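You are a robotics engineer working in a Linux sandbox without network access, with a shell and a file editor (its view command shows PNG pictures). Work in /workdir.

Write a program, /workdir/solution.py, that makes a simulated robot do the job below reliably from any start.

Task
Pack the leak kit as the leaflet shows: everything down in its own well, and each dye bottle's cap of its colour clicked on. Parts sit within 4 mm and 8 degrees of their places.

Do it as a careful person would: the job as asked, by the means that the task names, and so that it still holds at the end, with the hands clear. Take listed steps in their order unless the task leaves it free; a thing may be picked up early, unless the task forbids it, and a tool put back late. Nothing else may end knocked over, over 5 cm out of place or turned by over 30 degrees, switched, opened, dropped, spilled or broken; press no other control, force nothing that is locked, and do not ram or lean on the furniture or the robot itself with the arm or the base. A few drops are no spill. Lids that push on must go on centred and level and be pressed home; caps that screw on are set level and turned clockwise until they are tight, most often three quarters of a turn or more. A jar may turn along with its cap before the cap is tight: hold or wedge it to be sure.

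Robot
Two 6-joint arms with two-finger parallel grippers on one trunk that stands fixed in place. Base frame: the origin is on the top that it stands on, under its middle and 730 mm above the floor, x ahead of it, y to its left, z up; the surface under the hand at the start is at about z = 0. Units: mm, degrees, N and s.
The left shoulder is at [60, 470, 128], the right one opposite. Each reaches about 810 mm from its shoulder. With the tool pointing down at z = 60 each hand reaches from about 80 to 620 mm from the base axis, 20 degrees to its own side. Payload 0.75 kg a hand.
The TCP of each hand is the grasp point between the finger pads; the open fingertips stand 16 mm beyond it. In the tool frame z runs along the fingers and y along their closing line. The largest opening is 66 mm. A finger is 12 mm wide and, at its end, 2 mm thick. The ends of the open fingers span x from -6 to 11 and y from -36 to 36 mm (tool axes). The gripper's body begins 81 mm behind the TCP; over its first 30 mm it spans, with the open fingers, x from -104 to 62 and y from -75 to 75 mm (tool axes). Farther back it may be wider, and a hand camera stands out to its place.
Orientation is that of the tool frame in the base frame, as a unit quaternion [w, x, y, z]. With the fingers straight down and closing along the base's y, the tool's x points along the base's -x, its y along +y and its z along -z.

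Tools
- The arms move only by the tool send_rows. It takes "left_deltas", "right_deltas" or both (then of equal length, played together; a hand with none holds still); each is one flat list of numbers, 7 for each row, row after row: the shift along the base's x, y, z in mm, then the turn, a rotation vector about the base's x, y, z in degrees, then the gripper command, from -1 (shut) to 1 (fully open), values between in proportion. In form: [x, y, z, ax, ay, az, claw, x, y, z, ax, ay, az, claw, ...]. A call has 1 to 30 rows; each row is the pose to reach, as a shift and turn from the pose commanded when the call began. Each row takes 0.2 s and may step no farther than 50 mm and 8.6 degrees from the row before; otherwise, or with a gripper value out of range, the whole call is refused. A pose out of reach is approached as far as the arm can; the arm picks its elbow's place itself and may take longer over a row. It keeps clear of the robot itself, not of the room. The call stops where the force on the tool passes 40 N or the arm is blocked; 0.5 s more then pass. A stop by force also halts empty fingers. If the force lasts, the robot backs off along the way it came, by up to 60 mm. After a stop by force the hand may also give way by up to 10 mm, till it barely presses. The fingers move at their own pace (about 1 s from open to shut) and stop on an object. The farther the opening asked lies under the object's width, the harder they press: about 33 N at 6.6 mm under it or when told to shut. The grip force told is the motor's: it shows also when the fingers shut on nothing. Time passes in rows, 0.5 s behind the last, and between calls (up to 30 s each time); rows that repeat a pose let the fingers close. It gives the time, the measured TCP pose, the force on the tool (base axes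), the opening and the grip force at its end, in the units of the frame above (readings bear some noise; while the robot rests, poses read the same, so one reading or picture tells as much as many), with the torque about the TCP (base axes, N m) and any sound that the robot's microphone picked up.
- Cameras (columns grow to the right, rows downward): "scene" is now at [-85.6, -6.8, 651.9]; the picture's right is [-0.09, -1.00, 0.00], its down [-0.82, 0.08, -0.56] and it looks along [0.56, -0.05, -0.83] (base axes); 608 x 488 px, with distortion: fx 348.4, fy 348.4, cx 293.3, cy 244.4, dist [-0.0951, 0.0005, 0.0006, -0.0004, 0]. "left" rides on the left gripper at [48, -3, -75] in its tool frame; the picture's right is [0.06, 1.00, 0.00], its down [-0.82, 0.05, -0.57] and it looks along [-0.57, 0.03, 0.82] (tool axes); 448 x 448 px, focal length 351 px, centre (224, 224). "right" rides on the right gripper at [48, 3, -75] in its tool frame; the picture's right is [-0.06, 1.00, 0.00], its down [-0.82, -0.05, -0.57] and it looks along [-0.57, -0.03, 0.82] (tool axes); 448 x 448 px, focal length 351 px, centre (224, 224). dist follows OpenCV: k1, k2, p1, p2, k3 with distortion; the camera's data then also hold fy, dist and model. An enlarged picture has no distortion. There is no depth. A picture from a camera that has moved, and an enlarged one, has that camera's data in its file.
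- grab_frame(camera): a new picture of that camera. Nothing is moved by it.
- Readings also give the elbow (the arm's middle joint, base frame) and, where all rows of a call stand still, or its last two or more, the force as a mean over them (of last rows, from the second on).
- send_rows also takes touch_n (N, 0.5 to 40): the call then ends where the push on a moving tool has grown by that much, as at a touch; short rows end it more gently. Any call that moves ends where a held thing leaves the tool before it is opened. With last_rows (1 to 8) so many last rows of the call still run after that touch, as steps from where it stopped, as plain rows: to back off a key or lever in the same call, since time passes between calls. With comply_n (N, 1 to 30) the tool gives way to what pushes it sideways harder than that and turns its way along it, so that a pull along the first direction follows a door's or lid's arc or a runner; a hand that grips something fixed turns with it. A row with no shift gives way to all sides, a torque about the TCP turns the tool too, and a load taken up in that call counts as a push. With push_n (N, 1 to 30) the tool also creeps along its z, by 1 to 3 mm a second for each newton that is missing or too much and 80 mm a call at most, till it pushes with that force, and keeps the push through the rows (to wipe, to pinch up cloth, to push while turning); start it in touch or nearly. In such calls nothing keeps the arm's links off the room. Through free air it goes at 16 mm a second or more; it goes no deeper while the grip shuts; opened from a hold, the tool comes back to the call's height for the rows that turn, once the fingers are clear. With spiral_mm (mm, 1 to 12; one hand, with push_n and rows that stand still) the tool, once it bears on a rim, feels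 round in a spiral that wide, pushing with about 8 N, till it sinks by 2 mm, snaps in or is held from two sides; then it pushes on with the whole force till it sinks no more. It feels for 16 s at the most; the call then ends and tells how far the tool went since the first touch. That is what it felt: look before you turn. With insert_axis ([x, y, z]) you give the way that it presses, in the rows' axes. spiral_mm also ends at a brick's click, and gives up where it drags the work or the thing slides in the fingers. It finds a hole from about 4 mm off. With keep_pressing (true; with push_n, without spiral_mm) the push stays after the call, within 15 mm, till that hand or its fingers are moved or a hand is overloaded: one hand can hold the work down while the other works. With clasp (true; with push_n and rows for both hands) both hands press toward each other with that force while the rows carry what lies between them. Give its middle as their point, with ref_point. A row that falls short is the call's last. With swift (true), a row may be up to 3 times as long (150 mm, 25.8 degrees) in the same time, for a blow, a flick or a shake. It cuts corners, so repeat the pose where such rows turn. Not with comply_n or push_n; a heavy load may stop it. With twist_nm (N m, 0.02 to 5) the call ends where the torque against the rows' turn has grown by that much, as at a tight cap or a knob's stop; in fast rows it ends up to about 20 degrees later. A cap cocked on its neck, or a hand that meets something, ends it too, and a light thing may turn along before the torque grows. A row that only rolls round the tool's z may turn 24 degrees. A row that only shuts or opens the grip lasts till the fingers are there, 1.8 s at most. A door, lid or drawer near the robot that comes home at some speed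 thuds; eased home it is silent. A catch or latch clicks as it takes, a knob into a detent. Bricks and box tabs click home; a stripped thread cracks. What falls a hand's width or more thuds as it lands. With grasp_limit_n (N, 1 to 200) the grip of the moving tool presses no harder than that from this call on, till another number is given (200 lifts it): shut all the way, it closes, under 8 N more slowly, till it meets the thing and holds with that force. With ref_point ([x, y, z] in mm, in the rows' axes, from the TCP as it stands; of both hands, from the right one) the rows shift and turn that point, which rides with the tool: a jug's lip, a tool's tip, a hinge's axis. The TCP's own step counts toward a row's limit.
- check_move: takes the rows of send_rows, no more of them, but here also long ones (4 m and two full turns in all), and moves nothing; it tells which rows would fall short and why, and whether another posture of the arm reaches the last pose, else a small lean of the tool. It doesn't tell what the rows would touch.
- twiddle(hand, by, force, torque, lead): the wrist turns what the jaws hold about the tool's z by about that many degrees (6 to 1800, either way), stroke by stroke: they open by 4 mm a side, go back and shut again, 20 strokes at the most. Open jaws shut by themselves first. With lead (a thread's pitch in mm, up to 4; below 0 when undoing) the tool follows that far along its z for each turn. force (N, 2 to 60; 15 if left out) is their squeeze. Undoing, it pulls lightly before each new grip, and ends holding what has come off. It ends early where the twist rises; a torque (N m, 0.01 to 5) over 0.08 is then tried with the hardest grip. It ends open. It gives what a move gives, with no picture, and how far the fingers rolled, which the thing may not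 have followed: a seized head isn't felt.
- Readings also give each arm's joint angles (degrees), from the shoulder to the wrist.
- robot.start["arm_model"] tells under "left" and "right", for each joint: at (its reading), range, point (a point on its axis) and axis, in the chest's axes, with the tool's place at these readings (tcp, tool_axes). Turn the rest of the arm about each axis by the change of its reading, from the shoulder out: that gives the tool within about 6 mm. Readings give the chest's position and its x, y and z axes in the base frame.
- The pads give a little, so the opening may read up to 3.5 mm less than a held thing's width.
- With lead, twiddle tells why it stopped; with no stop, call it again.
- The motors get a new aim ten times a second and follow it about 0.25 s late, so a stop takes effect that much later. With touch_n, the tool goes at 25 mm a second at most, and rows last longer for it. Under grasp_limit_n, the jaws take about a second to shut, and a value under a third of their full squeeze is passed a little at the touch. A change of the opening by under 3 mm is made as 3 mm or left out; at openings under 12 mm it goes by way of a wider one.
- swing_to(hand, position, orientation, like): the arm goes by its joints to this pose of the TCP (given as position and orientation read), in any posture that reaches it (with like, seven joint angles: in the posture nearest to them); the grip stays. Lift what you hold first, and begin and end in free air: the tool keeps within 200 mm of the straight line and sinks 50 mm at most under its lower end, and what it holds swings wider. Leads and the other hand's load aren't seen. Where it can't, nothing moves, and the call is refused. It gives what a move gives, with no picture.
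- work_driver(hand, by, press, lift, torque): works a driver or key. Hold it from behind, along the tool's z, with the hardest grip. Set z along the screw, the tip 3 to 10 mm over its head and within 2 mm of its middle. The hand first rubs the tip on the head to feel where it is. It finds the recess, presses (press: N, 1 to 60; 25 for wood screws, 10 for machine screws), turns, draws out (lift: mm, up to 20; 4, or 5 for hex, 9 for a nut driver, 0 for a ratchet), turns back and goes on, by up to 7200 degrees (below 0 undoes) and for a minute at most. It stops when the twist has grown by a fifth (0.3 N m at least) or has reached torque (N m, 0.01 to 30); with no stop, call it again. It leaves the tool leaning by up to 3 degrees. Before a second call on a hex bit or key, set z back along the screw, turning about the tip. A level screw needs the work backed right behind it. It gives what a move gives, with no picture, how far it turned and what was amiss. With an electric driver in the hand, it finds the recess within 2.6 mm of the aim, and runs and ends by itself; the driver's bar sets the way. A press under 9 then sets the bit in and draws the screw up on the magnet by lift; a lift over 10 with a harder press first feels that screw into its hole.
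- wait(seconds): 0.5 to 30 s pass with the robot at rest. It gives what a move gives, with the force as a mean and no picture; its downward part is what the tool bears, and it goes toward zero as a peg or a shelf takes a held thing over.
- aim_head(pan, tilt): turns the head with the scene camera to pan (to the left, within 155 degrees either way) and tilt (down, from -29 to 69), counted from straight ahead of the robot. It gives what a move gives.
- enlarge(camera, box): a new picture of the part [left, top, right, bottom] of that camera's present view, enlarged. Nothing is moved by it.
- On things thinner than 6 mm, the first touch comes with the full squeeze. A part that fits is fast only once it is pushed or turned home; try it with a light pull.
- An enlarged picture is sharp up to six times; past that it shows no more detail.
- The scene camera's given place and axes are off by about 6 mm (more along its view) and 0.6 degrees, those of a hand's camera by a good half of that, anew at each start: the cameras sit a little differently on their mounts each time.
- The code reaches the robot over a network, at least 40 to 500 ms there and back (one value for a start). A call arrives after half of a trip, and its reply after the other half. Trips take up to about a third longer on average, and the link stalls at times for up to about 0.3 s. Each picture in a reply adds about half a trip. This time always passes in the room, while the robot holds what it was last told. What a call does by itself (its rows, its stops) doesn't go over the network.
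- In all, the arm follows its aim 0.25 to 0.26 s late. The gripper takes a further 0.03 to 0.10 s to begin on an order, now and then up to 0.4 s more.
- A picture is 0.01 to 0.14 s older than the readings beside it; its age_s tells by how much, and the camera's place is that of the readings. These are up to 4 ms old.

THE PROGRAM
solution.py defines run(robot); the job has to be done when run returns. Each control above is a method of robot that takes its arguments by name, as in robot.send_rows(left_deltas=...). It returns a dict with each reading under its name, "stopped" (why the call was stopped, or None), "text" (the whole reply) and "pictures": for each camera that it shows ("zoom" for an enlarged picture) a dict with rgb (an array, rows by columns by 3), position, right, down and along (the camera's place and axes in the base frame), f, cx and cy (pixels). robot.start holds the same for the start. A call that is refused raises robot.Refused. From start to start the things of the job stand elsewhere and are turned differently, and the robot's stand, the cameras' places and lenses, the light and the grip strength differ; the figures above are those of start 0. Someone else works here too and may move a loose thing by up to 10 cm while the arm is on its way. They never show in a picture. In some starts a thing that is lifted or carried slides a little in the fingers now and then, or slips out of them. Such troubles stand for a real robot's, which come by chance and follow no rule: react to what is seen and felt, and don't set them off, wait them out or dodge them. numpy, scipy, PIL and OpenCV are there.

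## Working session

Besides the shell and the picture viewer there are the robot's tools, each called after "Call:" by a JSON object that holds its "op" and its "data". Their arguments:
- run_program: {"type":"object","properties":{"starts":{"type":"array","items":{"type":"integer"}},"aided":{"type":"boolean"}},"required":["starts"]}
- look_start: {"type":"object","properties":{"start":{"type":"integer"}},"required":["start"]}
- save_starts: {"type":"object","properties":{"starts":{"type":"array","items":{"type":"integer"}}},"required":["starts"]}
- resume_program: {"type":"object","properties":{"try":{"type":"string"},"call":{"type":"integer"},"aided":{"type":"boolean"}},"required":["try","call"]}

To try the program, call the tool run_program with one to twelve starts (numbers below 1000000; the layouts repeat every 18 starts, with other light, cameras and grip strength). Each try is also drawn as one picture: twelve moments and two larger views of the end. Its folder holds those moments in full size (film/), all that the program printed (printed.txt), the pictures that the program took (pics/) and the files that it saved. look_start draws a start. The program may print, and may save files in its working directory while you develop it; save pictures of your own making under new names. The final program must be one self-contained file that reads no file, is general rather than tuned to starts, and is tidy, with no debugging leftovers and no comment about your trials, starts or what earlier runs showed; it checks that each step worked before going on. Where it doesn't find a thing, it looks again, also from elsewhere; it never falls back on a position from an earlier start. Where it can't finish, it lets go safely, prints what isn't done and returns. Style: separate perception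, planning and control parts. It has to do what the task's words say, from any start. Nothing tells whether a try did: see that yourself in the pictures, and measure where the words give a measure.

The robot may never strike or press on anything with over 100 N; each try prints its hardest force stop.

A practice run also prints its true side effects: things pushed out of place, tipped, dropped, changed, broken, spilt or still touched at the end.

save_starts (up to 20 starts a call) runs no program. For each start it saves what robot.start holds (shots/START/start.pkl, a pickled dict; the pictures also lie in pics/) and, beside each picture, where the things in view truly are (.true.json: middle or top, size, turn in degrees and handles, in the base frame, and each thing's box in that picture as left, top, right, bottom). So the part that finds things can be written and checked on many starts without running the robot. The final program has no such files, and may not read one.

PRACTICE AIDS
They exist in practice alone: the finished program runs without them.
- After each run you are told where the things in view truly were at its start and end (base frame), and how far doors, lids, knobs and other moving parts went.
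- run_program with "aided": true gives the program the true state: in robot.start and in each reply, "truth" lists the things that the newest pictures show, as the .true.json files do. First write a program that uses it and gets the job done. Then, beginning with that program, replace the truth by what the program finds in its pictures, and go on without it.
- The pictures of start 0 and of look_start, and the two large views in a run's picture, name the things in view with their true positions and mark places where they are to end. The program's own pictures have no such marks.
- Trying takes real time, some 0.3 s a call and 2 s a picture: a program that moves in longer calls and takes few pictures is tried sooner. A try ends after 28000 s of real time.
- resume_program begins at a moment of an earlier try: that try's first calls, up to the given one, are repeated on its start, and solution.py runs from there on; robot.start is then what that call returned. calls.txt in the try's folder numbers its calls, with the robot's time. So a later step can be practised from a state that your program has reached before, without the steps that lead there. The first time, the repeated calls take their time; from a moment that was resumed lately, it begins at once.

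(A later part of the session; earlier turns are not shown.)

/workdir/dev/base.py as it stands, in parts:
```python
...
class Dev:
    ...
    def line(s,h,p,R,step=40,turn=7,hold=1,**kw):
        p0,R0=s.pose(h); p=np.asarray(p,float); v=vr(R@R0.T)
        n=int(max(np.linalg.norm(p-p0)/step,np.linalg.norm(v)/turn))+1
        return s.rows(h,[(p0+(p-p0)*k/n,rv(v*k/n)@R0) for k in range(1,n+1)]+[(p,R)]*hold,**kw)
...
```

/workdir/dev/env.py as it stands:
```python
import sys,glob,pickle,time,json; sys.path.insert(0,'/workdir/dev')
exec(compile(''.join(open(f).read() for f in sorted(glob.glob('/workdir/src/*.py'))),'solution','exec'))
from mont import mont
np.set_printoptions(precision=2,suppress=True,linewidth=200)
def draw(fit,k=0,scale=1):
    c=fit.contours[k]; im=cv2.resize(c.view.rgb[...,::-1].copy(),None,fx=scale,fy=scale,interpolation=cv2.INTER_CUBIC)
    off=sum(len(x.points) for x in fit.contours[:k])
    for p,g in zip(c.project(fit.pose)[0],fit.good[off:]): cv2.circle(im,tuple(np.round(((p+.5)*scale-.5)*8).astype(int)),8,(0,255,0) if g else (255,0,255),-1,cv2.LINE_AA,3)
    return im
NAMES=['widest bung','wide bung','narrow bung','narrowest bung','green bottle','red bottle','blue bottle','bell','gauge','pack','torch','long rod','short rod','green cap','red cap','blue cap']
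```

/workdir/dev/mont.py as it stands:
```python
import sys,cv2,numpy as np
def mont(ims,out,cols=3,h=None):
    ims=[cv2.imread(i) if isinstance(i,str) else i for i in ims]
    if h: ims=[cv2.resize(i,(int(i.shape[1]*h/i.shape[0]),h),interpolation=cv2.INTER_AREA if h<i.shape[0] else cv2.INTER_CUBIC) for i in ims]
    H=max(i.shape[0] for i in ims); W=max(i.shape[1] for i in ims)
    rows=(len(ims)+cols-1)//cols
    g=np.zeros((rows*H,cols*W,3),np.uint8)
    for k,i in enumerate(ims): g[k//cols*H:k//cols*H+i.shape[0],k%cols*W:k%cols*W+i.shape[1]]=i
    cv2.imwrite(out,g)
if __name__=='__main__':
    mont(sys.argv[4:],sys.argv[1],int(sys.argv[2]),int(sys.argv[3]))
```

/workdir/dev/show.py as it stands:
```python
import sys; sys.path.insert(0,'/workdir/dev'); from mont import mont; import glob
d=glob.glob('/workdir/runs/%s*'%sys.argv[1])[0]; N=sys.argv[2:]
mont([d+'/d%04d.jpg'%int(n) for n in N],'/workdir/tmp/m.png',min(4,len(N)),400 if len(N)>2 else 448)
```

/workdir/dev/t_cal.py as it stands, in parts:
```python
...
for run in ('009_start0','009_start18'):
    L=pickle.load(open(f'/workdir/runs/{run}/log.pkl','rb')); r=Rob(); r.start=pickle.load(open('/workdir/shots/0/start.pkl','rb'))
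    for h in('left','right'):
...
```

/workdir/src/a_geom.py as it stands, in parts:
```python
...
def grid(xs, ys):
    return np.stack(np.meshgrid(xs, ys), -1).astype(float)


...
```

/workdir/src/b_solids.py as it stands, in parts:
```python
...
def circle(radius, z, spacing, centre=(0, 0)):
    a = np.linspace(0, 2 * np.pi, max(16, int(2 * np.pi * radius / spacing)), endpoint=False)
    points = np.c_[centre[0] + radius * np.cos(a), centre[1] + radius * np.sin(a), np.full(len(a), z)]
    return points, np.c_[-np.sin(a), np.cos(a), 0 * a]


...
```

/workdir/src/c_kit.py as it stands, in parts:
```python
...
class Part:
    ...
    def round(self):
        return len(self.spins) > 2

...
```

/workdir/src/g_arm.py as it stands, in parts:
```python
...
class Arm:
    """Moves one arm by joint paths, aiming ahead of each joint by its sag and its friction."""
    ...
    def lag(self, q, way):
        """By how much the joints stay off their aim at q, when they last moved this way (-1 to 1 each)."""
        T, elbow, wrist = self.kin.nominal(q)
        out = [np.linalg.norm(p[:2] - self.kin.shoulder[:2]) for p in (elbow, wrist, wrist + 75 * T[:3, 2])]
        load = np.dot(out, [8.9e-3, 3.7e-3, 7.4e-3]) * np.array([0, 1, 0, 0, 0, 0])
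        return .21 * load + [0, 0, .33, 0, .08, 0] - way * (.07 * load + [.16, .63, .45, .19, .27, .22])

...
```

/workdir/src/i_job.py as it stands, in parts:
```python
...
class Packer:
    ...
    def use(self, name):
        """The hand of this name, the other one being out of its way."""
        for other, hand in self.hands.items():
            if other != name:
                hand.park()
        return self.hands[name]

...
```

View /workdir/tmp/m.png

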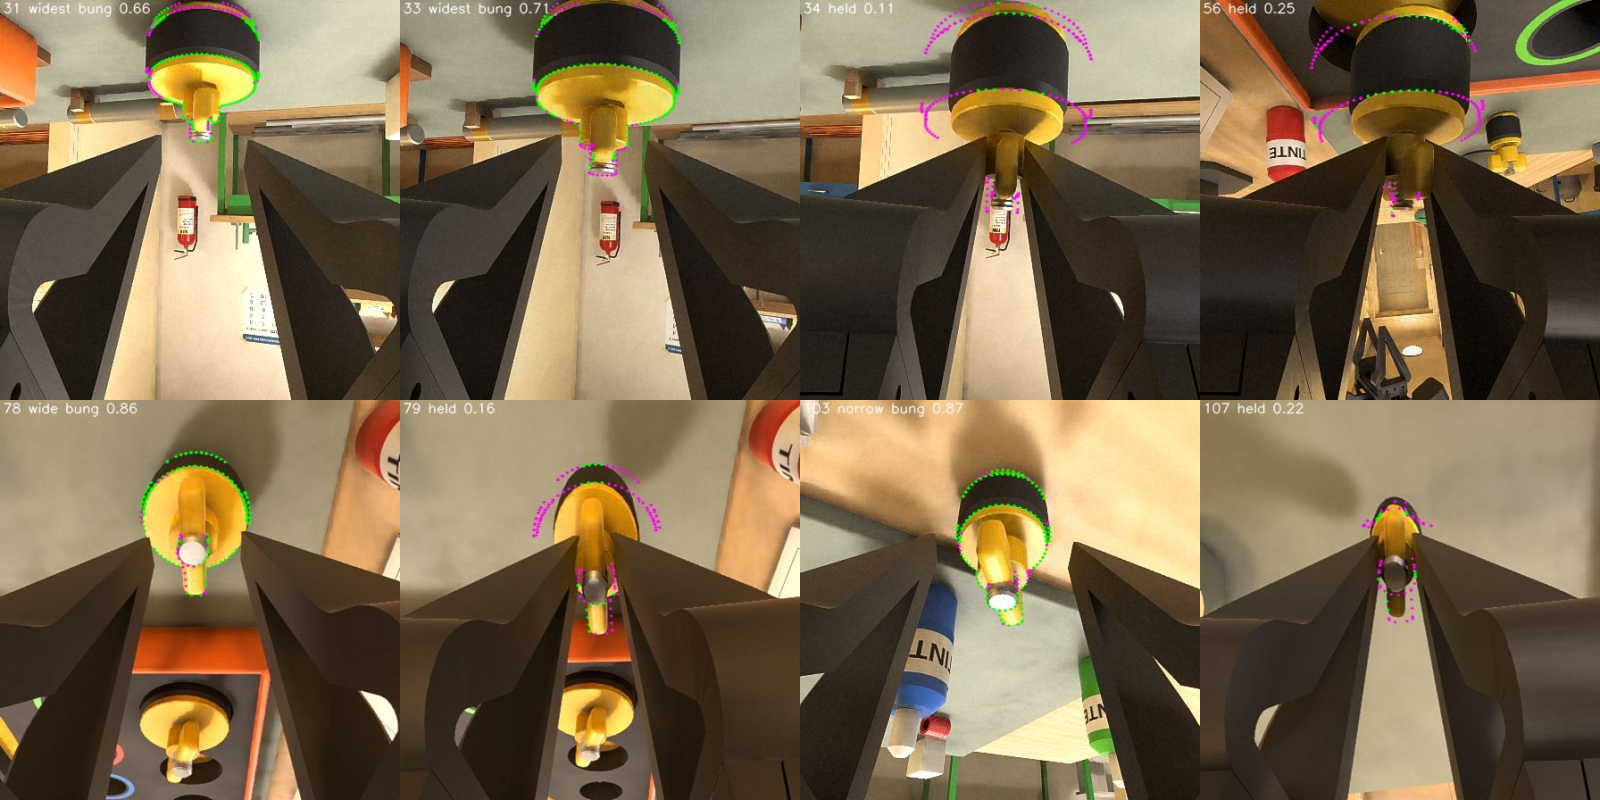

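```bash
cd /workdir; cut -c1-140 runs/013_start10/log.txt | sed -n '231,520p' | grep -v "route\| case d" | head -260
```

```text
 474 #414 STOPPED stopped in row 1 (right hand): the force on the tool passed its limit at 40 N (the readings are from after the stop); the 
 474 #414 SETBACK stopped in row 1 (right hand): the force on the tool passed its limit at 40 N (the readings are from after the stop); the 
 475 #415    grip 20.60 -> 20.20 0.10
 482 #424 FOUND [] missing ['narrow bung', 'narrowest bung'] 8.01
 482 #424 SETBACK it is not found
 482 #430 FOUND [] missing ['narrow bung', 'narrowest bung'] 10.33
 482 #430 SETBACK it is not found
 482 #436 FOUND [] missing ['narrow bung', 'narrowest bung'] 9.20
 482 #436 SETBACK it is not found
 482 #442 FOUND [] missing ['narrow bung', 'narrowest bung'] 10.34
 482 #442 TAKE pack left [603.3 283.6  29.8] tilt 10 w 28.00 q [20.  44.2 57.7 -2.9 67.4 14.4]
 528 #443 SOUND heard: thud, thud, thud, thud
 528 #444    fit pack d130 q0.98/209 [-1.3  0.8  1.2  0.7 -0.7  0.1]
 529 #446    fit pack d131 q0.98/209 [ 0.4  0.  -0.1  0.4 -0.3  0.3]
 532 #449    settle [ 0.9  0.6 -0.8] -> [ 0.2 -0.1 -0.5 -0.3 -0.1 -0.2] 2
 534 #450    grip 0.00 -> 27.50 7.90
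 537 #453    held d132 q0.92/159 [-0.5  0.1  0.2 -0.3  3.2 -0.4] w 27.50
 537 #453   taken True TRUE [ 4.3 -2.6 -0.5] tilt 0 yaw 81.0
 537 #453 SET pack final cost 1.66 tilt 13 lift 0.0 q [ 52.2  40.7  61.2 -12.8  69.7  57.7]
 541 #455    held d133 q0.91/159 [-0.1 -0.   0.  -0.1  0.5 -0.1] w 27.50
 544 #458    settle [ 1.   0.4 -0.6] -> [-0.2  0.1  0.1  0.2  0.5  0. ] 2
 544 #459    held d135 q0.94/159 [ 0.  -0.  -0.  -0.1 -0.1  0. ] w 27.50
 549 #463    settle [-1.4 -0.4  0.5] -> [-0.1  0.6  1.2  0.6 -0.5 -0.2] 3
 550 #464    grip 38.00 -> 38.30 0.10
 551 #466    fit pack d137 q0.94/186 [-0.9  0.5 -1.1  0.5  0.2 -0.2]
 551 #466 PACKED pack [-0.9  0.5 -1.1  0.5  0.2 -0.2] TRUE [ 5.4 -2.7 -1.3] tilt 0 yaw 90.0
 556 #473 FOUND [('narrow bung', [360.0, -31.0, 67.0])] missing ['narrowest bung'] 8.23
 556 #474    fit narrow bung d138 q0.13/203 [ 1.1 -0.7  0.1 -0.5  0.2 -0.7]
 556 #474 TAKE gauge right [ 459.1 -462.2   24.6] tilt 10 w 51.20 q [   4.5   14.   110.5   -9.3   48.5 -161. ]
 572 #477    fit gauge d139 q0.31/199 [-1.9 -2.2  0.1 -0.2 -0.1  4.3]
 572 #477    fit gauge d140 q0.36/198 [-1.8 -2.6  0.3 -2.8  0.5  4.7]
 572 #477 SETBACK it is not where it was
 580 #485 FOUND [('gauge', [458.0, -462.0, 24.0])] missing ['narrowest bung'] 4.93
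 580 #486    fit gauge d141 q0.80/187 [ 0.6 -0.2  0.2 -0.2  0.1  0.3]
 580 #486 TAKE gauge right [ 459.1 -462.1   24.7] tilt 10 w 51.20 q [   4.6   14.   110.5   -9.3   48.5 -161.1]
 592 #489    fit gauge d142 q0.36/197 [-1.8 -2.1  0.2 -0.2  0.   3.6]
 592 #489    fit gauge d143 q0.36/199 [-1.1 -2.1  0.4 -2.3 -0.7  3.3]
 592 #489 SETBACK it is not where it was
 599 #497 FOUND [('gauge', [458.0, -462.0, 24.0])] missing ['narrowest bung'] 3.89
 599 #498    fit gauge d144 q0.79/187 [ 0.6 -0.2  0.2 -0.2  0.2  0. ]
 599 #498 TAKE gauge right [ 459.1 -462.2   24.6] tilt 10 w 51.20 q [   4.6   14.   110.4   -9.4   48.6 -160.9]
 611 #501    fit gauge d145 q0.30/202 [-2.2 -2.2  0.  -0.  -0.1  4.4]
 611 #501    fit gauge d146 q0.33/183 [ -1.4  -2.1  -2.7   3.5 -11.7   6.3]
 611 #501 SETBACK it is not where it was
 618 #509 FOUND [('gauge', [459.0, -462.0, 24.0])] missing ['narrowest bung'] 3.94
 618 #510    fit gauge d147 q0.80/187 [ 0.6 -0.2  0.2 -0.2  0.1  0.2]
 618 #510 TAKE gauge right [ 459.1 -462.1   24.6] tilt 10 w 51.20 q [   4.6   14.   110.5   -9.4   48.5 -160.8]
 629 #513    fit gauge d148 q0.36/192 [-1.8 -2.1  0.1 -0.2 -0.1  4.1]
 629 #513    fit gauge d149 q0.52/168 [ -2.2   1.2  -8.7  -1.1 -15.2  -0.9]
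 629 #513   taken False TRUE [ 7.8 -1.8  5.9] tilt 0 yaw -14.0
 629 #513 TAKE gauge right [ 456.9 -460.9   15.9] tilt 25 w 51.20 q [   6.2    8.7  124.9  -20.8   25.2 -147.3]
 631 #515    fit gauge d150 q0.49/194 [ 0.5 -0.1 -0.2  0.   0.2  0.3]
 631 #515    fit gauge d151 q0.46/189 [ 0.6 -0.3 -3.1  0.9  0.1  1.7]
 633 #517    fit gauge d152 q0.47/184 [ 0.8  1.   0.3  0.4  0.4 -0.2]
 633 #517    fit gauge d153 q0.42/172 [-1.7 -1.5  2.9 -9.9  2.3  2.1]
 638 #522    settle [ 0.2 -0.7 -1.9] -> [ 1.3 -0.6  2.  -0.1 -1.7  0.1] 4
 640 #523    grip 0.00 -> 49.20 30.90
 642 #526    held d154 q0.43/158 [-1.8 -0.2 -1.2 -0.1 -0.9 -0.4] w 49.20
 642 #526    held d155 q0.51/148 [  0.1  -1.1  -3.6  -1.8 -13.4  -0.6] w 49.20
 642 #526   taken True TRUE [ 8.4 -2.8  5.2] tilt 0 yaw -14.0
 642 #526 SET gauge [ 416.2 -441.8   12. ] cost 12.13 tilt 21 lift 0.0 q [ -3.5  21.6 102.1  13.3  72.9  46. ]
 653 #529    held d156 q0.41/149 [-0.  -0.1 -0.  -0.3  0.4  0.1] w 49.20
 653 #529    held d157 q0.50/144 [ 3.7  0.4 -9.1 -1.6 -8.  -1.3] w 49.20
 660 #536    settle [-0.6  0.1 -2.9] -> [-1.2  0.3 -2.6 -1.2 -0.1 -0.3] 6
 660 #537    held d159 q0.56/144 [ 0.5  0.2  2.   0.5  0.2 -0.3] w 49.10
 660 #537    held d160 q0.54/166 [ 1.2 -0.5  1.5 -6.  11.4 -2.6] w 49.10
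 664 #540 STOPPED stopped in row 1 (right hand): the force on the tool passed its limit at 45 N (the readings are from after the stop); the 
 664 #540 SETBACK stopped in row 1 (right hand): the force on the tool passed its limit at 45 N (the readings are from after the stop); the 
 665 #541    grip 59.60 -> 60.10 0.00
 667 #546 GONE ['narrow bung']
 670 #550 FOUND [('gauge', [417.0, -441.0, 24.0])] missing ['narrow bung', 'narrowest bung'] 11.87
 670 #551    fit gauge d162 q0.79/191 [ 0.6  0.   0.2 -0.1 -0.1  0.9]
 670 #551 TAKE gauge right [ 417.9 -441.    24.5] tilt 10 w 51.20 q [  1.1  16.3 107.    4.9  64.4  53.6]
 685 #553    fit gauge d163 q0.76/178 [-2.5  0.3  3.1 -0.8 -0.1  0.2]
 687 #555    fit gauge d164 q0.75/203 [ 0.3  0.4 -0.3  0.2  0.4  0.3]
 689 #557    settle [-0.6 -0.6 -0.9] -> [ 0.5 -0.6  0.6 -0.1 -0.1  0.1] 1
 691 #558    grip 0.00 -> 49.00 30.60
 694 #561    held d165 q0.57/178 [-0.2  0.1  0.2 -0.1 -0.3 -0.3] w 49.00
 694 #561    held d166 q0.48/162 [-0.6 -0.5  3.4 -1.4  3.1  0.4] w 49.00
 694 #561   taken True TRUE [ 6.7 -1.5 -1.9] tilt 0 yaw 120.0
 694 #561 SET gauge final cost 3.10 tilt 10 lift 4.0 q [ 47.1  46.3  51.1   3.   77.9 133.1]
 698 #563    held d167 q0.49/182 [ 0.1  0.1 -0.2 -0.2  0.2  0.2] w 49.00
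 698 #563    held d168 q0.48/157 [-0.6 -0.4 -0.6 -3.1  5.7  1. ] w 49.00
 704 #570    settle [-1.4 -2.9 -2.4] -> [-0.5 -0.3  0.9 -0.1 -0.6 -0.2] 6
 704 #571    held d170 q0.54/183 [ 0.  -0.  -0.1 -0.   0.1 -0. ] w 49.00
 704 #571    held d171 q0.50/155 [-0.8 -0.3 -0.2 -2.4  5.1  0.8] w 49.00
 709 #575    settle [1.5 2.2 0.1] -> [-0.6 -0.3 -0.9 -0.3  0.8  0.4] 3
 710 #576    grip 59.50 -> 60.00 0.10
 712 #578    fit gauge d173 q0.42/204 [-0.3 -0.9  1.6 -0.6  0.1 -3.6]
 712 #578    fit gauge d174 q0.64/182 [ 1.2  0.3 -2.5  4.  -6.9 -1.8]
 712 #578 NOT SEATED gauge [ 1.2  0.3 -2.5  4.  -6.9 -1.8] TRUE [ 5.1 -1.6  0.1] tilt 0 yaw 89.0
 717 #585 FOUND [] missing ['narrow bung', 'narrowest bung'] 10.87
 717 #585 TAKE bell right [ 619.2 -459.4   37.7] tilt 27 w 15.90 q [   8.6   33.4   78.   -26.5   50.7 -132.6]
 735 #588    fit bell d175 q0.92/166 [-2.5  0.7  1.2 -1.  -0.9  0.2]
 736 #590    fit bell d176 q0.96/126 [-0.2  0.3  0.1 -0.3 -0.9 -0. ]
 740 #593    settle [ 1.9 -1.1 -1.6] -> [-0.2  0.1  0.2  0.1  0.3 -0.2] 2
 741 #594    grip 0.00 -> 14.20 20.40
 744 #597    held d177 q0.88/81 [-0.2 -0.1  0.6  0.   0.6  0. ] w 14.20
 744 #597   taken True TRUE [ 7.4 -1.6 -0.2] tilt 0 yaw -23.0
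 744 #597 SET bell final cost 0.73 tilt 30 lift 0.0 q [ 56.   36.1  70.8   9.8  48.4 150.2]
 756 #600    held d178 q0.83/86 [ 0.1 -0.  -0.  -0.1  2.6 -0.1] w 14.20
 762 #607    settle [0.5 1.1 1.2] -> [ 1.1  0.9  0.5  0.7 -0.2 -0.2] 6
 762 #608    held d180 q0.79/86 [-0.1  0.  -0.1 -0.   0.3 -0. ] w 14.20
 763 #609    settle [0.7 0.7 0.2] -> [-0.  -0.2 -0.4  0.2  0.1 -0. ] 1
 763 #610    held d182 q0.80/86 [ 0.  0. -0. -0. -0. -0.] w 14.20
 768 #614    settle [ -1.   -3.  -11.3] -> [-1.6 -1.  -4.2 -1.8  0.5  0.5] 3
 770 #616    held d184 q0.90/89 [-0.2 -0.  -0.3  0.2  1.8  0.1] w 14.20
 776 #623    settle [2.8 3.6 8.7] -> [0.5 0.  1.2 0.1 0.3 0.2] 6
 776 #624    held d186 q0.79/95 [-0.1  0.1  0.1 -0.2  5.5 -0.1] w 14.20
 782 #630    settle [-1.  -4.   1.2] -> [ 0.4 -0.   0.8 -0.1 -0.3  0.2] 6
 782 #631    held d188 q0.77/93 [-0.1  0.  -0.  -0.2  0.1 -0.1] w 14.00
 787 #635    settle [-0.2 -1.  -1.6] -> [ 0.6 -0.4  2.1 -0.   0.2 -0.3] 3
 788 #636    grip 24.50 -> 24.00 0.10
 789 #638    fit bell d190 q1.00/148 [-0.9  0.4 -1.6  0.1 -0.  -0. ]
 789 #638 PACKED bell [-0.9  0.4 -1.6  0.1 -0.  -0. ] TRUE [ 5.4 -2.6 -0.4] tilt 0 yaw 86.0
 795 #645 FOUND [] missing ['narrow bung', 'narrowest bung'] 10.29
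 795 #645 TAKE long rod right [599.9 -54.3  25.3] tilt 33 w 14.10 q [ 32.8  63.8  28.1  16.1  63.9 110.3]
 810 #647    fit long rod d191 q0.99/156 [ 0.3  2.2  1.5 -0.4 -0.   0. ]
 812 #649    fit long rod d192 q0.94/163 [0.2 0.5 0.7 0.4 0.  0.2]
 817 #654    settle [ 0.9  0.8 -4.4] -> [ 0.5 -0.8  4.2  0.4 -0.5 -0.2] 4
 818 #655    grip 0.00 -> 13.00 31.40
 821 #658    held d193 q0.95/154 [ 0.9 -0.1  1.1  0.1  0.4 -0.3] w 13.00
 821 #658   taken True TRUE [ -4.4 -10.7 -18.1] tilt 1 yaw 90.0
 821 #658 SET long rod final cost 6.01 tilt 30 lift 9.0 q [ 41.6  51.1  46.8  20.2  66.6 122. ]
 823 #660    held d194 q0.79/152 [ 0.1 -0.1 -0.1  0.  -0.1 -0.1] w 12.80
 830 #667    settle [ 16.6 -15.4  -3.9] -> [-0.4 -0.1 -2.7 -1.3  0.4  0.5] 6
 830 #668    held d196 q0.91/150 [ 0.6  0.1 -0.3  0.  -0.2  0. ] w 13.00
 835 #674    settle [-0.5 -0.5 -3.3] -> [-0.2 -0.5 -3.3 -1.8  1.2  0.5] 6
 835 #675    held d198 q0.96/148 [ 0.1  0.  -0.1 -0.   0.1  0. ] w 13.00
 840 #679    settle [-0.2 -0.9 -4.2] -> [-0.9 -1.5 -4.5 -0.3  0.4 -0.1] 3
 841 #681    held d200 q0.68/148 [-0.   0.  -0.1 -0.   0.2  0. ] w 13.00
 841 #681    held d201 q0.82/145 [-0.1  0.   0.   0.   0.1  0. ] w 13.00
 847 #688    settle [-0.1 -0.9 -3.3] -> [ 0.3 -0.8 -3.2 -0.8  2.1  0.4] 6
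 847 #689    held d203 q0.89/148 [ 0.1 -0.  -0.1 -0.   0.   0. ] w 13.00
 852 #695 STOPPED stopped in row 1 (right hand): the force on the tool passed its limit at 42 N (the readings are from after the stop); the 
 852 #695 SETBACK stopped in row 1 (right hand): the force on the tool passed its limit at 42 N (the readings are from after the stop); the 
 853 #696    grip 23.50 -> 23.90 0.00
 855 #701 GONE ['widest bung', 'wide bung', 'short rod', 'blue bottle', 'red bottle', 'green bottle', 'red cap']
 860 #705 FOUND [('wide bung', [327.0, -300.0, 37.0]), ('short rod', [561.0, 114.0, 19.0]), ('blue bottle', [287.0, 207.0, 36.0]), ('red bot
 860 #706    fit wide bung d205 q0.92/261 [-0.6  0.4 -0.2 -1.2 -2.1 -3.6]
 860 #707    fit short rod d206 q0.48/183 [ 0.6 -0.2 -0.1 -1.2 -0.1 -0.6]
 860 #708    fit blue bottle d207 q0.80/204 [-0.3  0.   0.1  0.2 -0.2  0. ]
 860 #709    fit red bottle d208 q0.98/158 [-0.3  0.1  0.1 -0.2 -0.2  0. ]
 860 #710    fit green bottle d209 q0.85/213 [-0.2 -0.2  0.1 -0.1 -0.1  0. ]
 860 #711    fit red cap d210 q0.93/83 [-0.1 -0.1 -0.  -1.   0.3  0.9]
 860 #711 SETBACK it is not found
 860 #714 GONE ['gauge', 'torch', 'blue cap', 'green cap']
 860 #717 FOUND [('torch', [576.0, -200.0, 24.0]), ('blue cap', [509.0, -246.0, 22.0]), ('green cap', [623.0, -121.0, 22.0]), ('widest bung'
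 860 #718    fit torch d211 q0.65/161 [-0.2 -0.   0.   0.8  0.   0.8]
 860 #719    fit blue cap d212 q0.91/56 [-0.1  0.  -0.   0.2  0.   0.7]
 860 #720    fit green cap d213 q0.69/52 [ -0.1   0.7  -0.   -0.3  -0.9 176.1]
 860 #721    fit widest bung d214 q0.29/298 [-1.   0.7 -0.2  0.7 -1.5  0.1]
 860 #722    fit gauge d215 q0.32/204 [-0.7 -1.2  0.3 -1.4  0.8 -0.2]
 860 #722 SETBACK it is not found
 860 #728 FOUND [] missing ['narrow bung', 'narrowest bung', 'long rod'] 20.48
 860 #728 SETBACK it is not found
 860 #734 FOUND [] missing ['narrow bung', 'narrowest bung', 'long rod'] 19.64
 860 #734 SETBACK it is not found
 860 #740 FOUND [] missing ['narrow bung', 'narrowest bung', 'long rod'] 19.72
 860 #740 TAKE short rod left [561.9 114.1  18.8] tilt 21 w 14.10 q [ 30.1  53.6  45.2  16.4  69.4 123.6]
 992 #742    fit short rod d216 q0.41/187 [-6.4 -0.4  0.9 -0.1 -0.  -3.4]
 992 #742    fit short rod d217 q0.96/187 [-6.3 -0.9  6.4  1.6 -3.9 -3.4]
 992 #742   taken False TRUE [ 5.4 -2.2  0.8] tilt 5 yaw 92.0
 992 #742 TAKE short rod left [555.6 113.2  25.2] tilt 30 w 14.10 q [ 28.4  46.7  60.   26.4  57.3 110. ]
 994 #744    fit short rod d218 q0.92/194 [ 0.4 -0.5  0.1  0.4  0.  -0.2]
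 996 #746    fit short rod d219 q0.95/194 [-0.3  0.6  0.5 -0.4 -0.   0.2]
1001 #751    settle [ 0.6 -0.3 -1.1] -> [-0.2 -0.2  0.4 -0.  -0.9  0.3] 4
1002 #752    grip 0.00 -> 12.70 30.90
1005 #754 STOPPED stopped in row 4 (left hand): the held thing left the tool; the commanded pose is now the measured one
1005 #754 SETBACK stopped in row 4 (left hand): the held thing left the tool; the commanded pose is now the measured one
1006 #755    grip 30.00 -> 30.00 0.00
1014 #764 FOUND [('short rod', [560.0, 117.0, 19.0])] missing ['narrow bung', 'narrowest bung', 'long rod'] 20.26
1014 #765    fit short rod d220 q0.48/178 [ 0.6 -0.4 -0.1 -0.9 -0.1 -0.2]
1014 #765 TAKE short rod left [560.9 116.4  18.8] tilt 21 w 14.10 q [ 30.   53.   46.2  16.1  69.1 123.8]
1039 #767    fit short rod d221 q0.42/191 [-6.3 -0.1  0.7  0.1  0.  -3.6]
1039 #767    fit short rod d222 q0.97/187 [-6.2 -0.6  5.9  1.5 -7.  -3.7]
1039 #767   taken False TRUE [ 6.3 -2.8  1.3] tilt 34 yaw 92.0
1039 #767 TAKE short rod left [554.7 115.8  24.7] tilt 31 w 14.10 q [ 28.6  44.4  64.6  26.3  52.6 107.8]
1041 #769    fit short rod d223 q0.94/196 [ 0.5 -0.6  0.3  0.2  0.  -0.1]
1043 #771    fit short rod d224 q0.91/204 [-0.   0.4  0.4 -0.2 -0.   0. ]
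1045 #773    settle [ 0.1 -0.3 -2.9] -> [-0.3  0.1  0.5  0.1 -0.1  0.3] 1
1046 #774    grip 0.00 -> 12.50 31.50
1049 #777    held d225 q0.97/184 [ 0.4  0.1 -0.5 -0.1  0.8  0.2] w 12.50
1049 #777   taken True TRUE [ 5.6 -2.6 -0.1] tilt 35 yaw 91.0
1049 #777 SET short rod final cost 5.69 tilt 29 lift 9.0 q [ 39.6  57.5  33.9  21.7  70.6 128.2]
1052 #779    held d226 q0.78/184 [-0.   0.1  0.  -0.   0.1  0.1] w 12.50
1058 #786    settle [0.2 0.4 0.2] -> [ 1.2  0.1 -0.9  0.6 -0.9  0.2] 6
1058 #787    held d228 q0.76/184 [ 0.   0.  -0.  -0.  -0.   0.1] w 12.50
1063 #793    settle [ 1.2  0.1 -0.9] -> [-0.1  0.4 -2.   0.9 -0.1  0.4] 6
1063 #794    held d230 q0.78/184 [-0.   0.   0.  -0.   0.1  0. ] w 12.50
1067 #798    settle [-0.4  0.5 -2.2] -> [ 0.5 -0.7  3.8 -0.5 -0.2  0. ] 3
1068 #799    grip 23.00 -> 22.60 0.10
1070 #801    fit short rod d232 q0.16/197 [-0.2 -1.6  0.1 -0.  -0.   5.8]
1070 #801    fit short rod d233 q0.23/146 [  5.1  -1.8  -2.3 -14.5  -0.1   5.2]
1070 #801 NOT SEATED short rod None 
1076 #808 FOUND [] missing ['narrow bung', 'narrowest bung', 'long rod', 'short rod'] 24.02
1076 #808 SETBACK it is not found
1076 #814 FOUND [] missing ['narrow bung', 'narrowest bung', 'long rod', 'short rod'] 22.76
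1076 #814 SETBACK it is not found
1076 #820 FOUND [] missing ['narrow bung', 'narrowest bung', 'long rod', 'short rod'] 23.37
1076 #820 SETBACK it is not found
1076 #826 FOUND [] missing ['narrow bung', 'narrowest bung', 'long rod', 'short rod'] 23.57
1076 #826 TAKE torch right [ 575.6 -200.1   24. ] tilt 21 w 23.90 q [ 21.4  52.   47.3  16.   77.7 101.4]
1177 #828    fit torch d234 q0.49/118 [-9.2  0.8 -0.1  0.1  0.  -0.8]
1177 #828    fit torch d235 q0.70/113 [-9.3  2.3  6.  -0.5  3.5 -0.7]
1177 #828   taken False TRUE [ 5.7 -1.2  1. ] tilt 2 yaw 92.0
1177 #828 TAKE torch right [ 566.3 -197.8   30. ] tilt 21 w 23.90 q [ 21.7  52.7  44.9  16.3  82.3 104.2]
1179 #830    fit torch d236 q0.70/119 [ 0.3 -0.  -0.1  0.1  0.   0. ]
1179 #830    fit torch d237 q0.69/119 [ 0.3 -0.2 -0.1  0.8  0.1 -0. ]
1181 #832    fit torch d238 q0.72/129 [-0.4  0.   1.  -0.7 -0.  -0.2]
1183 #834    settle [-0.7  0.5 -2.8] -> [-0.1  0.1  0.9 -0.1  0.1 -0.1] 1
1184 #835    grip 0.00 -> 22.90 22.10
1187 #838    held d239 q0.94/118 [ 0.8  0.  -1.3  0.1  0.2 -0.2] w 22.90
1187 #838   taken True TRUE [ 5.8 -1.4 -0.8] tilt 3 yaw 92.0
1187 #838 SET torch [ 548.2 -420.    24. ] cost 16.61 tilt 20 lift 0.0 q [ -0.1  30.3  88.   16.7  56.4 105.8]
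1193 #840    held d240 q0.96/116 [ 0.8 -0.  -0.6 -0.  -0.4  0. ] w 22.90
1199 #847    settle [ 1.6 -0.5  0.1] -> [ 0.7  0.1  1.4 -0.4  0.3  0.4] 6
1199 #848    held d242 q0.93/116 [-0.1 -0.  -0.3  0.   0.3 -0. ] w 22.90
1203 #852    settle [-0.  -1.9 -3.2] -> [-0.5 -1.5 -1.9  0.6 -0.  -0.9] 3
1204 #853    grip 33.40 -> 32.80 0.20
1206 #855    fit torch d244 q0.77/115 [-1.   2.7  0.8 -0.   0.   1. ]
1206 #855 NOT SEATED torch [  55.  -264.3  -18.5   -0.     0.   -28.9] TRUE [ 6.8 -1.7 -0.7] tilt 11 yaw 61.0
1210 #862 FOUND [] missing ['narrow bung', 'narrowest bung', 'long rod', 'short rod'] 21.72
1210 #862 TAKE torch right [ 547.2 -417.3   24.8] tilt 0 w 23.90 q [  7.9  36.4  73.9  -4.7  72.2 -55.9]
1236 #864    fit torch d245 q0.99/134 [ 0.9  1.1  0.7 -0.3  0.2 -0.2]
1238 #866    fit torch d246 q0.91/118 [ 0.1  0.   1.  -0.3  0.1 -0. ]
1243 #871    settle [-0.6  0.7 -3.6] -> [ 1.7 -0.8  1.2  1.  -0.6 -0.8] 4
1244 #872    grip 0.00 -> 22.90 22.80
1247 #875    held d247 q0.86/77 [ 0.3  0.2 -0.5  0.   0.5 -0.5] w 22.90
1247 #875   taken True TRUE [ 6.3 -2.5 -2.6] tilt 13 yaw 62.0
1247 #875 SET torch final cost 4.01 tilt 1 lift 9.0 q [ 37.5  45.4  52.   -5.3  85.4 -55.6]
1251 #877    held d248 q0.53/79 [ 0.1 -0.2  0.1 -0.  -0.3 -0.2] w 22.90
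1251 #877    held d249 q0.66/93 [-1.   0.2  4.1  0.6 -5.4  0.3] w 22.90
1258 #884    settle [ 0.   1.3 -1.2] -> [-0.2 -0.2  1.4  0.7 -0.2  0.1] 6
1258 #885    held d251 q0.73/102 [-0.4  0.  -0.2  0.  -2.6 -0. ] w 22.80
1260 #888    settle [-0.2 -0.8  1.3] -> [-0.2  0.2  0.2 -0.3  0.3 -0.3] 3
1260 #889    held d253 q0.79/103 [-0.2 -0.   0.1  0.  -0.2 -0. ] w 22.80
1264 #893    settle [-1.4 -0.3 -2.9] -> [-1.3 -0.  -3.  -0.   0.8 -0.1] 3
1266 #895    held d255 q0.74/111 [-0.5 -0.  -0.5  0.1 -3.3 -0.3] w 22.80
1273 #902    settle [1.6 0.4 2.9] -> [-1.4  1.8 -1.1  1.3  0.4  0.3] 6
1273 #903    held d257 q0.83/116 [-0.3 -0.  -0.1  0.1 -3.3 -0.2] w 22.80
1276 #907    settle [-1.5  1.5 -1.1] -> [ 0.2 -0.   0.8 -0.5  0.4 -0.1] 4
1276 #908    held d259 q0.83/119 [ 0.4  0.  -0.   0.  -0.6 -0. ] w 22.80
1280 #912    settle [-1.   0.3 -3. ] -> [-1.2  0.1 -3.   0.4  0.4  0.1] 3
1282 #914    held d261 q0.82/120 [ 0.4  0.1 -0.5  0.1 -4.3 -0.2] w 22.90
1282 #914 SETBACK out of reach
1283 #915    grip 33.40 -> 33.80 0.00
1283 #915 SETBACK out of reach
Traceback (most recent call last):
  File "solution.py", line 1836, in pack
    self.advance(part)
    ~~~~~~~~~~~~^^^^^^
  File "solution.py", line 1822, in advance
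```

```bash
cd /workdir; grep -n " case d" runs/013_start10/log.txt | sed -n '28,50p' | cut -c1-100; cat > dev/fr.py <<'E'
from env import *
import matplotlib; matplotlib.use('Agg'); import matplotlib.pyplot as plt
class Rob: pass
r=Rob(); r.start=pickle.load(open('/workdir/shots/0/start.pkl','rb'))
arms={h:Arm(r,h) for h in('left','right')}
runs=sys.argv[1:]
fig,ax=plt.subplots(len(runs),6,figsize=(20,4*len(runs)),squeeze=False)
for i,run in enumerate(runs):
    M=pickle.load(open(f'/workdir/runs/{run}/moves.pkl','rb'))
    for h,c in(('left','b'),('right','r')):
        m=[x for x in M if x['h']==h]
        q=np.array([x['q'] for x in m]); q0=np.array([x['q0'] for x in m]); a=np.array([x['a'] for x in m]); a0=np.array([x['a0'] for x in m])
        e=q-a-arms[h].lag(q[0],0)*0-np.array([arms[h].lag(x,0) for x in q])
        band=np.array([arms[h].lag(x,-1)-arms[h].lag(x,0) for x in q])
        for j in range(6):
            d=q[:,j]-q0[:,j]; ok=np.abs(d)>.02
            ax[i,j].scatter(np.sign(d[ok])*np.log10(np.abs(d[ok])/.01),e[ok,j]+np.sign(d[ok])*band[ok,j],s=6,c=c); ax[i,j].set_ylim(-1,1); ax[i,j].grid(True)
plt.tight_layout(); plt.savefig('/workdir/tmp/m.png',dpi=75)
E
python3 -c "import matplotlib" && cd dev && python3 fr.py 013_start10 013_start7
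```

```text
302: 660 #537    case d161 q0.00/0 [0. 0. 0. 0. 0. 0.]
321: 698 #563    case d169 q0.90/468 [ 0.9  0.6 -0.  -0.   0.   0.1]
325: 704 #571    case d172 q0.91/386 [ 1.1  1.  -0.  -0.  -0.   0.1]
342: 756 #600    case d179 q0.70/129 [ 0.3  0.7  0.1  0.   0.  -0.1]
345: 762 #608    case d181 q0.67/113 [-0.   0.5 -0.2 -0.   0.   0. ]
348: 763 #610    case d183 q0.64/115 [ 0.4  1.   0.  -0.   0.   0. ]
351: 770 #616    case d185 q0.70/112 [-0.3  0.2 -0.1  0.   0.   0.1]
354: 776 #624    case d187 q0.66/116 [-0.5 -0.1 -0.3  0.   0.   0.1]
357: 782 #631    case d189 q0.65/119 [-0.3 -0.2 -0.  -0.   0.   0.1]
373: 823 #660    case d195 q0.23/105 [-1.6 -0.   0.3  0.   0.   0. ]
376: 830 #668    case d197 q0.00/101 [-0.  0.  0.  0.  0.  0.]
379: 835 #675    case d199 q0.00/96 [-0. -0. -0. -0. -0.  0.]
383: 841 #681    case d202 q0.07/137 [ 0.4 -0.  -0.   0.  -0.   0. ]
386: 847 #689    case d204 q0.00/109 [-0. -0. -0. -0. -0.  0.]
440:1052 #779    case d227 q0.01/145 [ 0.  0. -0. -0. -0. -0.]
443:1058 #787    case d229 q0.02/139 [-0.1 -0.1  0.1 -0.   0.   0. ]
446:1063 #794    case d231 q0.11/150 [-0.2 -0.1  0.1 -0.   0.   0. ]
474:1193 #840    case d241 q0.00/0 [0. 0. 0. 0. 0. 0.]
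477:1199 #848    case d243 q0.00/0 [0. 0. 0. 0. 0. 0.]
494:1251 #877    case d250 q0.07/379 [-0.4  0.   0.1  0.   0.   0.1]
497:1258 #885    case d252 q0.07/240 [-0.   0.   0.1  0.   0.   0. ]
500:1260 #889    case d254 q0.07/230 [-0.1  0.   0.   0.   0.   0. ]
503:1266 #895    case d256 q0.11/235 [0.3 0.  0.2 0.  0.  0.1]Traceback (most recent call last):
  File "<string>", line 1, in <module>
    import matplotlib
ModuleNotFoundError: No module named 'matplotlib'
```

```bash
cd /workdir; python3 dev/show.py 013_start10 191 192 193 195 197 199 140 173
```

```text
(no output)
```

View /workdir/tmp/m.png

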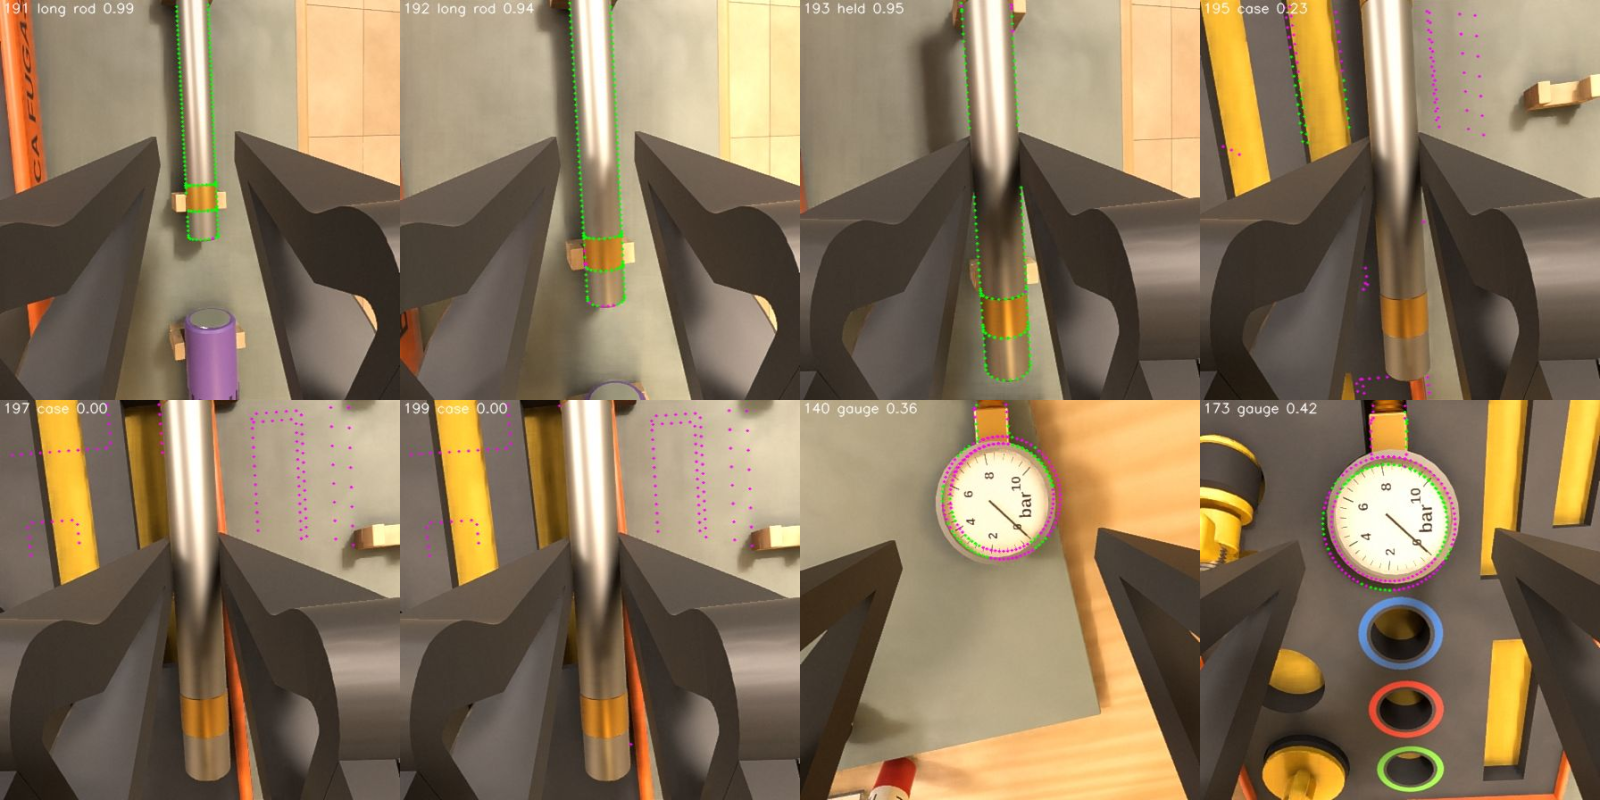

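```bash
cd /workdir; cat > dev/plot.py <<'E'
import cv2,numpy as np
def panel(series,xl,yl,title='',size=(330,260),xt=None,yt=None):
    im=np.full((size[1],size[0],3),255,np.uint8)
    P=lambda x,y:(int(np.clip((x-xl[0])/(xl[1]-xl[0]),0,1)*(size[0]-1)),int((1-np.clip((y-yl[0])/(yl[1]-yl[0]),0,1))*(size[1]-1)))
    for x in (xt if xt is not None else np.linspace(*xl,7)): cv2.line(im,P(x,yl[0]),P(x,yl[1]),(220,220,220)); cv2.putText(im,'%g'%round(x,2),(P(x,0)[0],size[1]-3),0,.35,(0,0,0))
    for y in (yt if yt is not None else np.linspace(*yl,5)): cv2.line(im,P(xl[0],y),P(xl[1],y),(220,220,220)); cv2.putText(im,'%g'%round(y,2),(0,P(0,y)[1]),0,.35,(0,0,0))
    for xs,ys,c in series:
        for x,y in zip(xs,ys): cv2.circle(im,P(x,y),2,c,-1)
    cv2.putText(im,title,(40,14),0,.5,(0,0,0)); cv2.rectangle(im,(0,0),(size[0]-1,size[1]-1),(0,0,0)); return im
def save(rows): cv2.imwrite('/workdir/tmp/m.png',np.vstack([np.hstack(r) for r in rows]))
E
cat > dev/fr.py <<'E'
from env import *
from plot import *
class Rob: pass
r=Rob(); r.start=pickle.load(open('/workdir/shots/0/start.pkl','rb'))
arms={h:Arm(r,h) for h in('left','right')}
rows=[]
for i,run in enumerate(sys.argv[1:]):
    M=pickle.load(open(f'/workdir/runs/{run}/moves.pkl','rb')); S=[[] for _ in range(6)]
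    for h,c in(('left',(255,0,0)),('right',(0,0,255))):
        m=[x for x in M if x['h']==h]
        q=np.array([x['q'] for x in m]); q0=np.array([x['q0'] for x in m]); a=np.array([x['a'] for x in m]); way=np.array([x['way'] for x in m]); n=np.array([x['n'] for x in m])
        e=q-a-np.array([arms[h].lag(x,0) for x in q])
        band=np.array([arms[h].lag(x,-1)-arms[h].lag(x,0) for x in q])
        for j in range(6):
            d=q[:,j]-q0[:,j]; s=np.where(n>1,np.sign(way[:,j]),np.sign(d)); ok=np.abs(d)>.02
            S[j].append((s[ok]*np.log10(np.abs(d[ok])/.01),e[ok,j]+s[ok]*band[ok,j],c))
    rows.append([panel(S[j],(-4,4),(-1,1),f'j{j+1}',xt=range(-4,5)) for j in range(6)])
save(rows)
E
cd dev && python3 fr.py 013_start10 013_start7 012_start7
```

```text
(no output)
```

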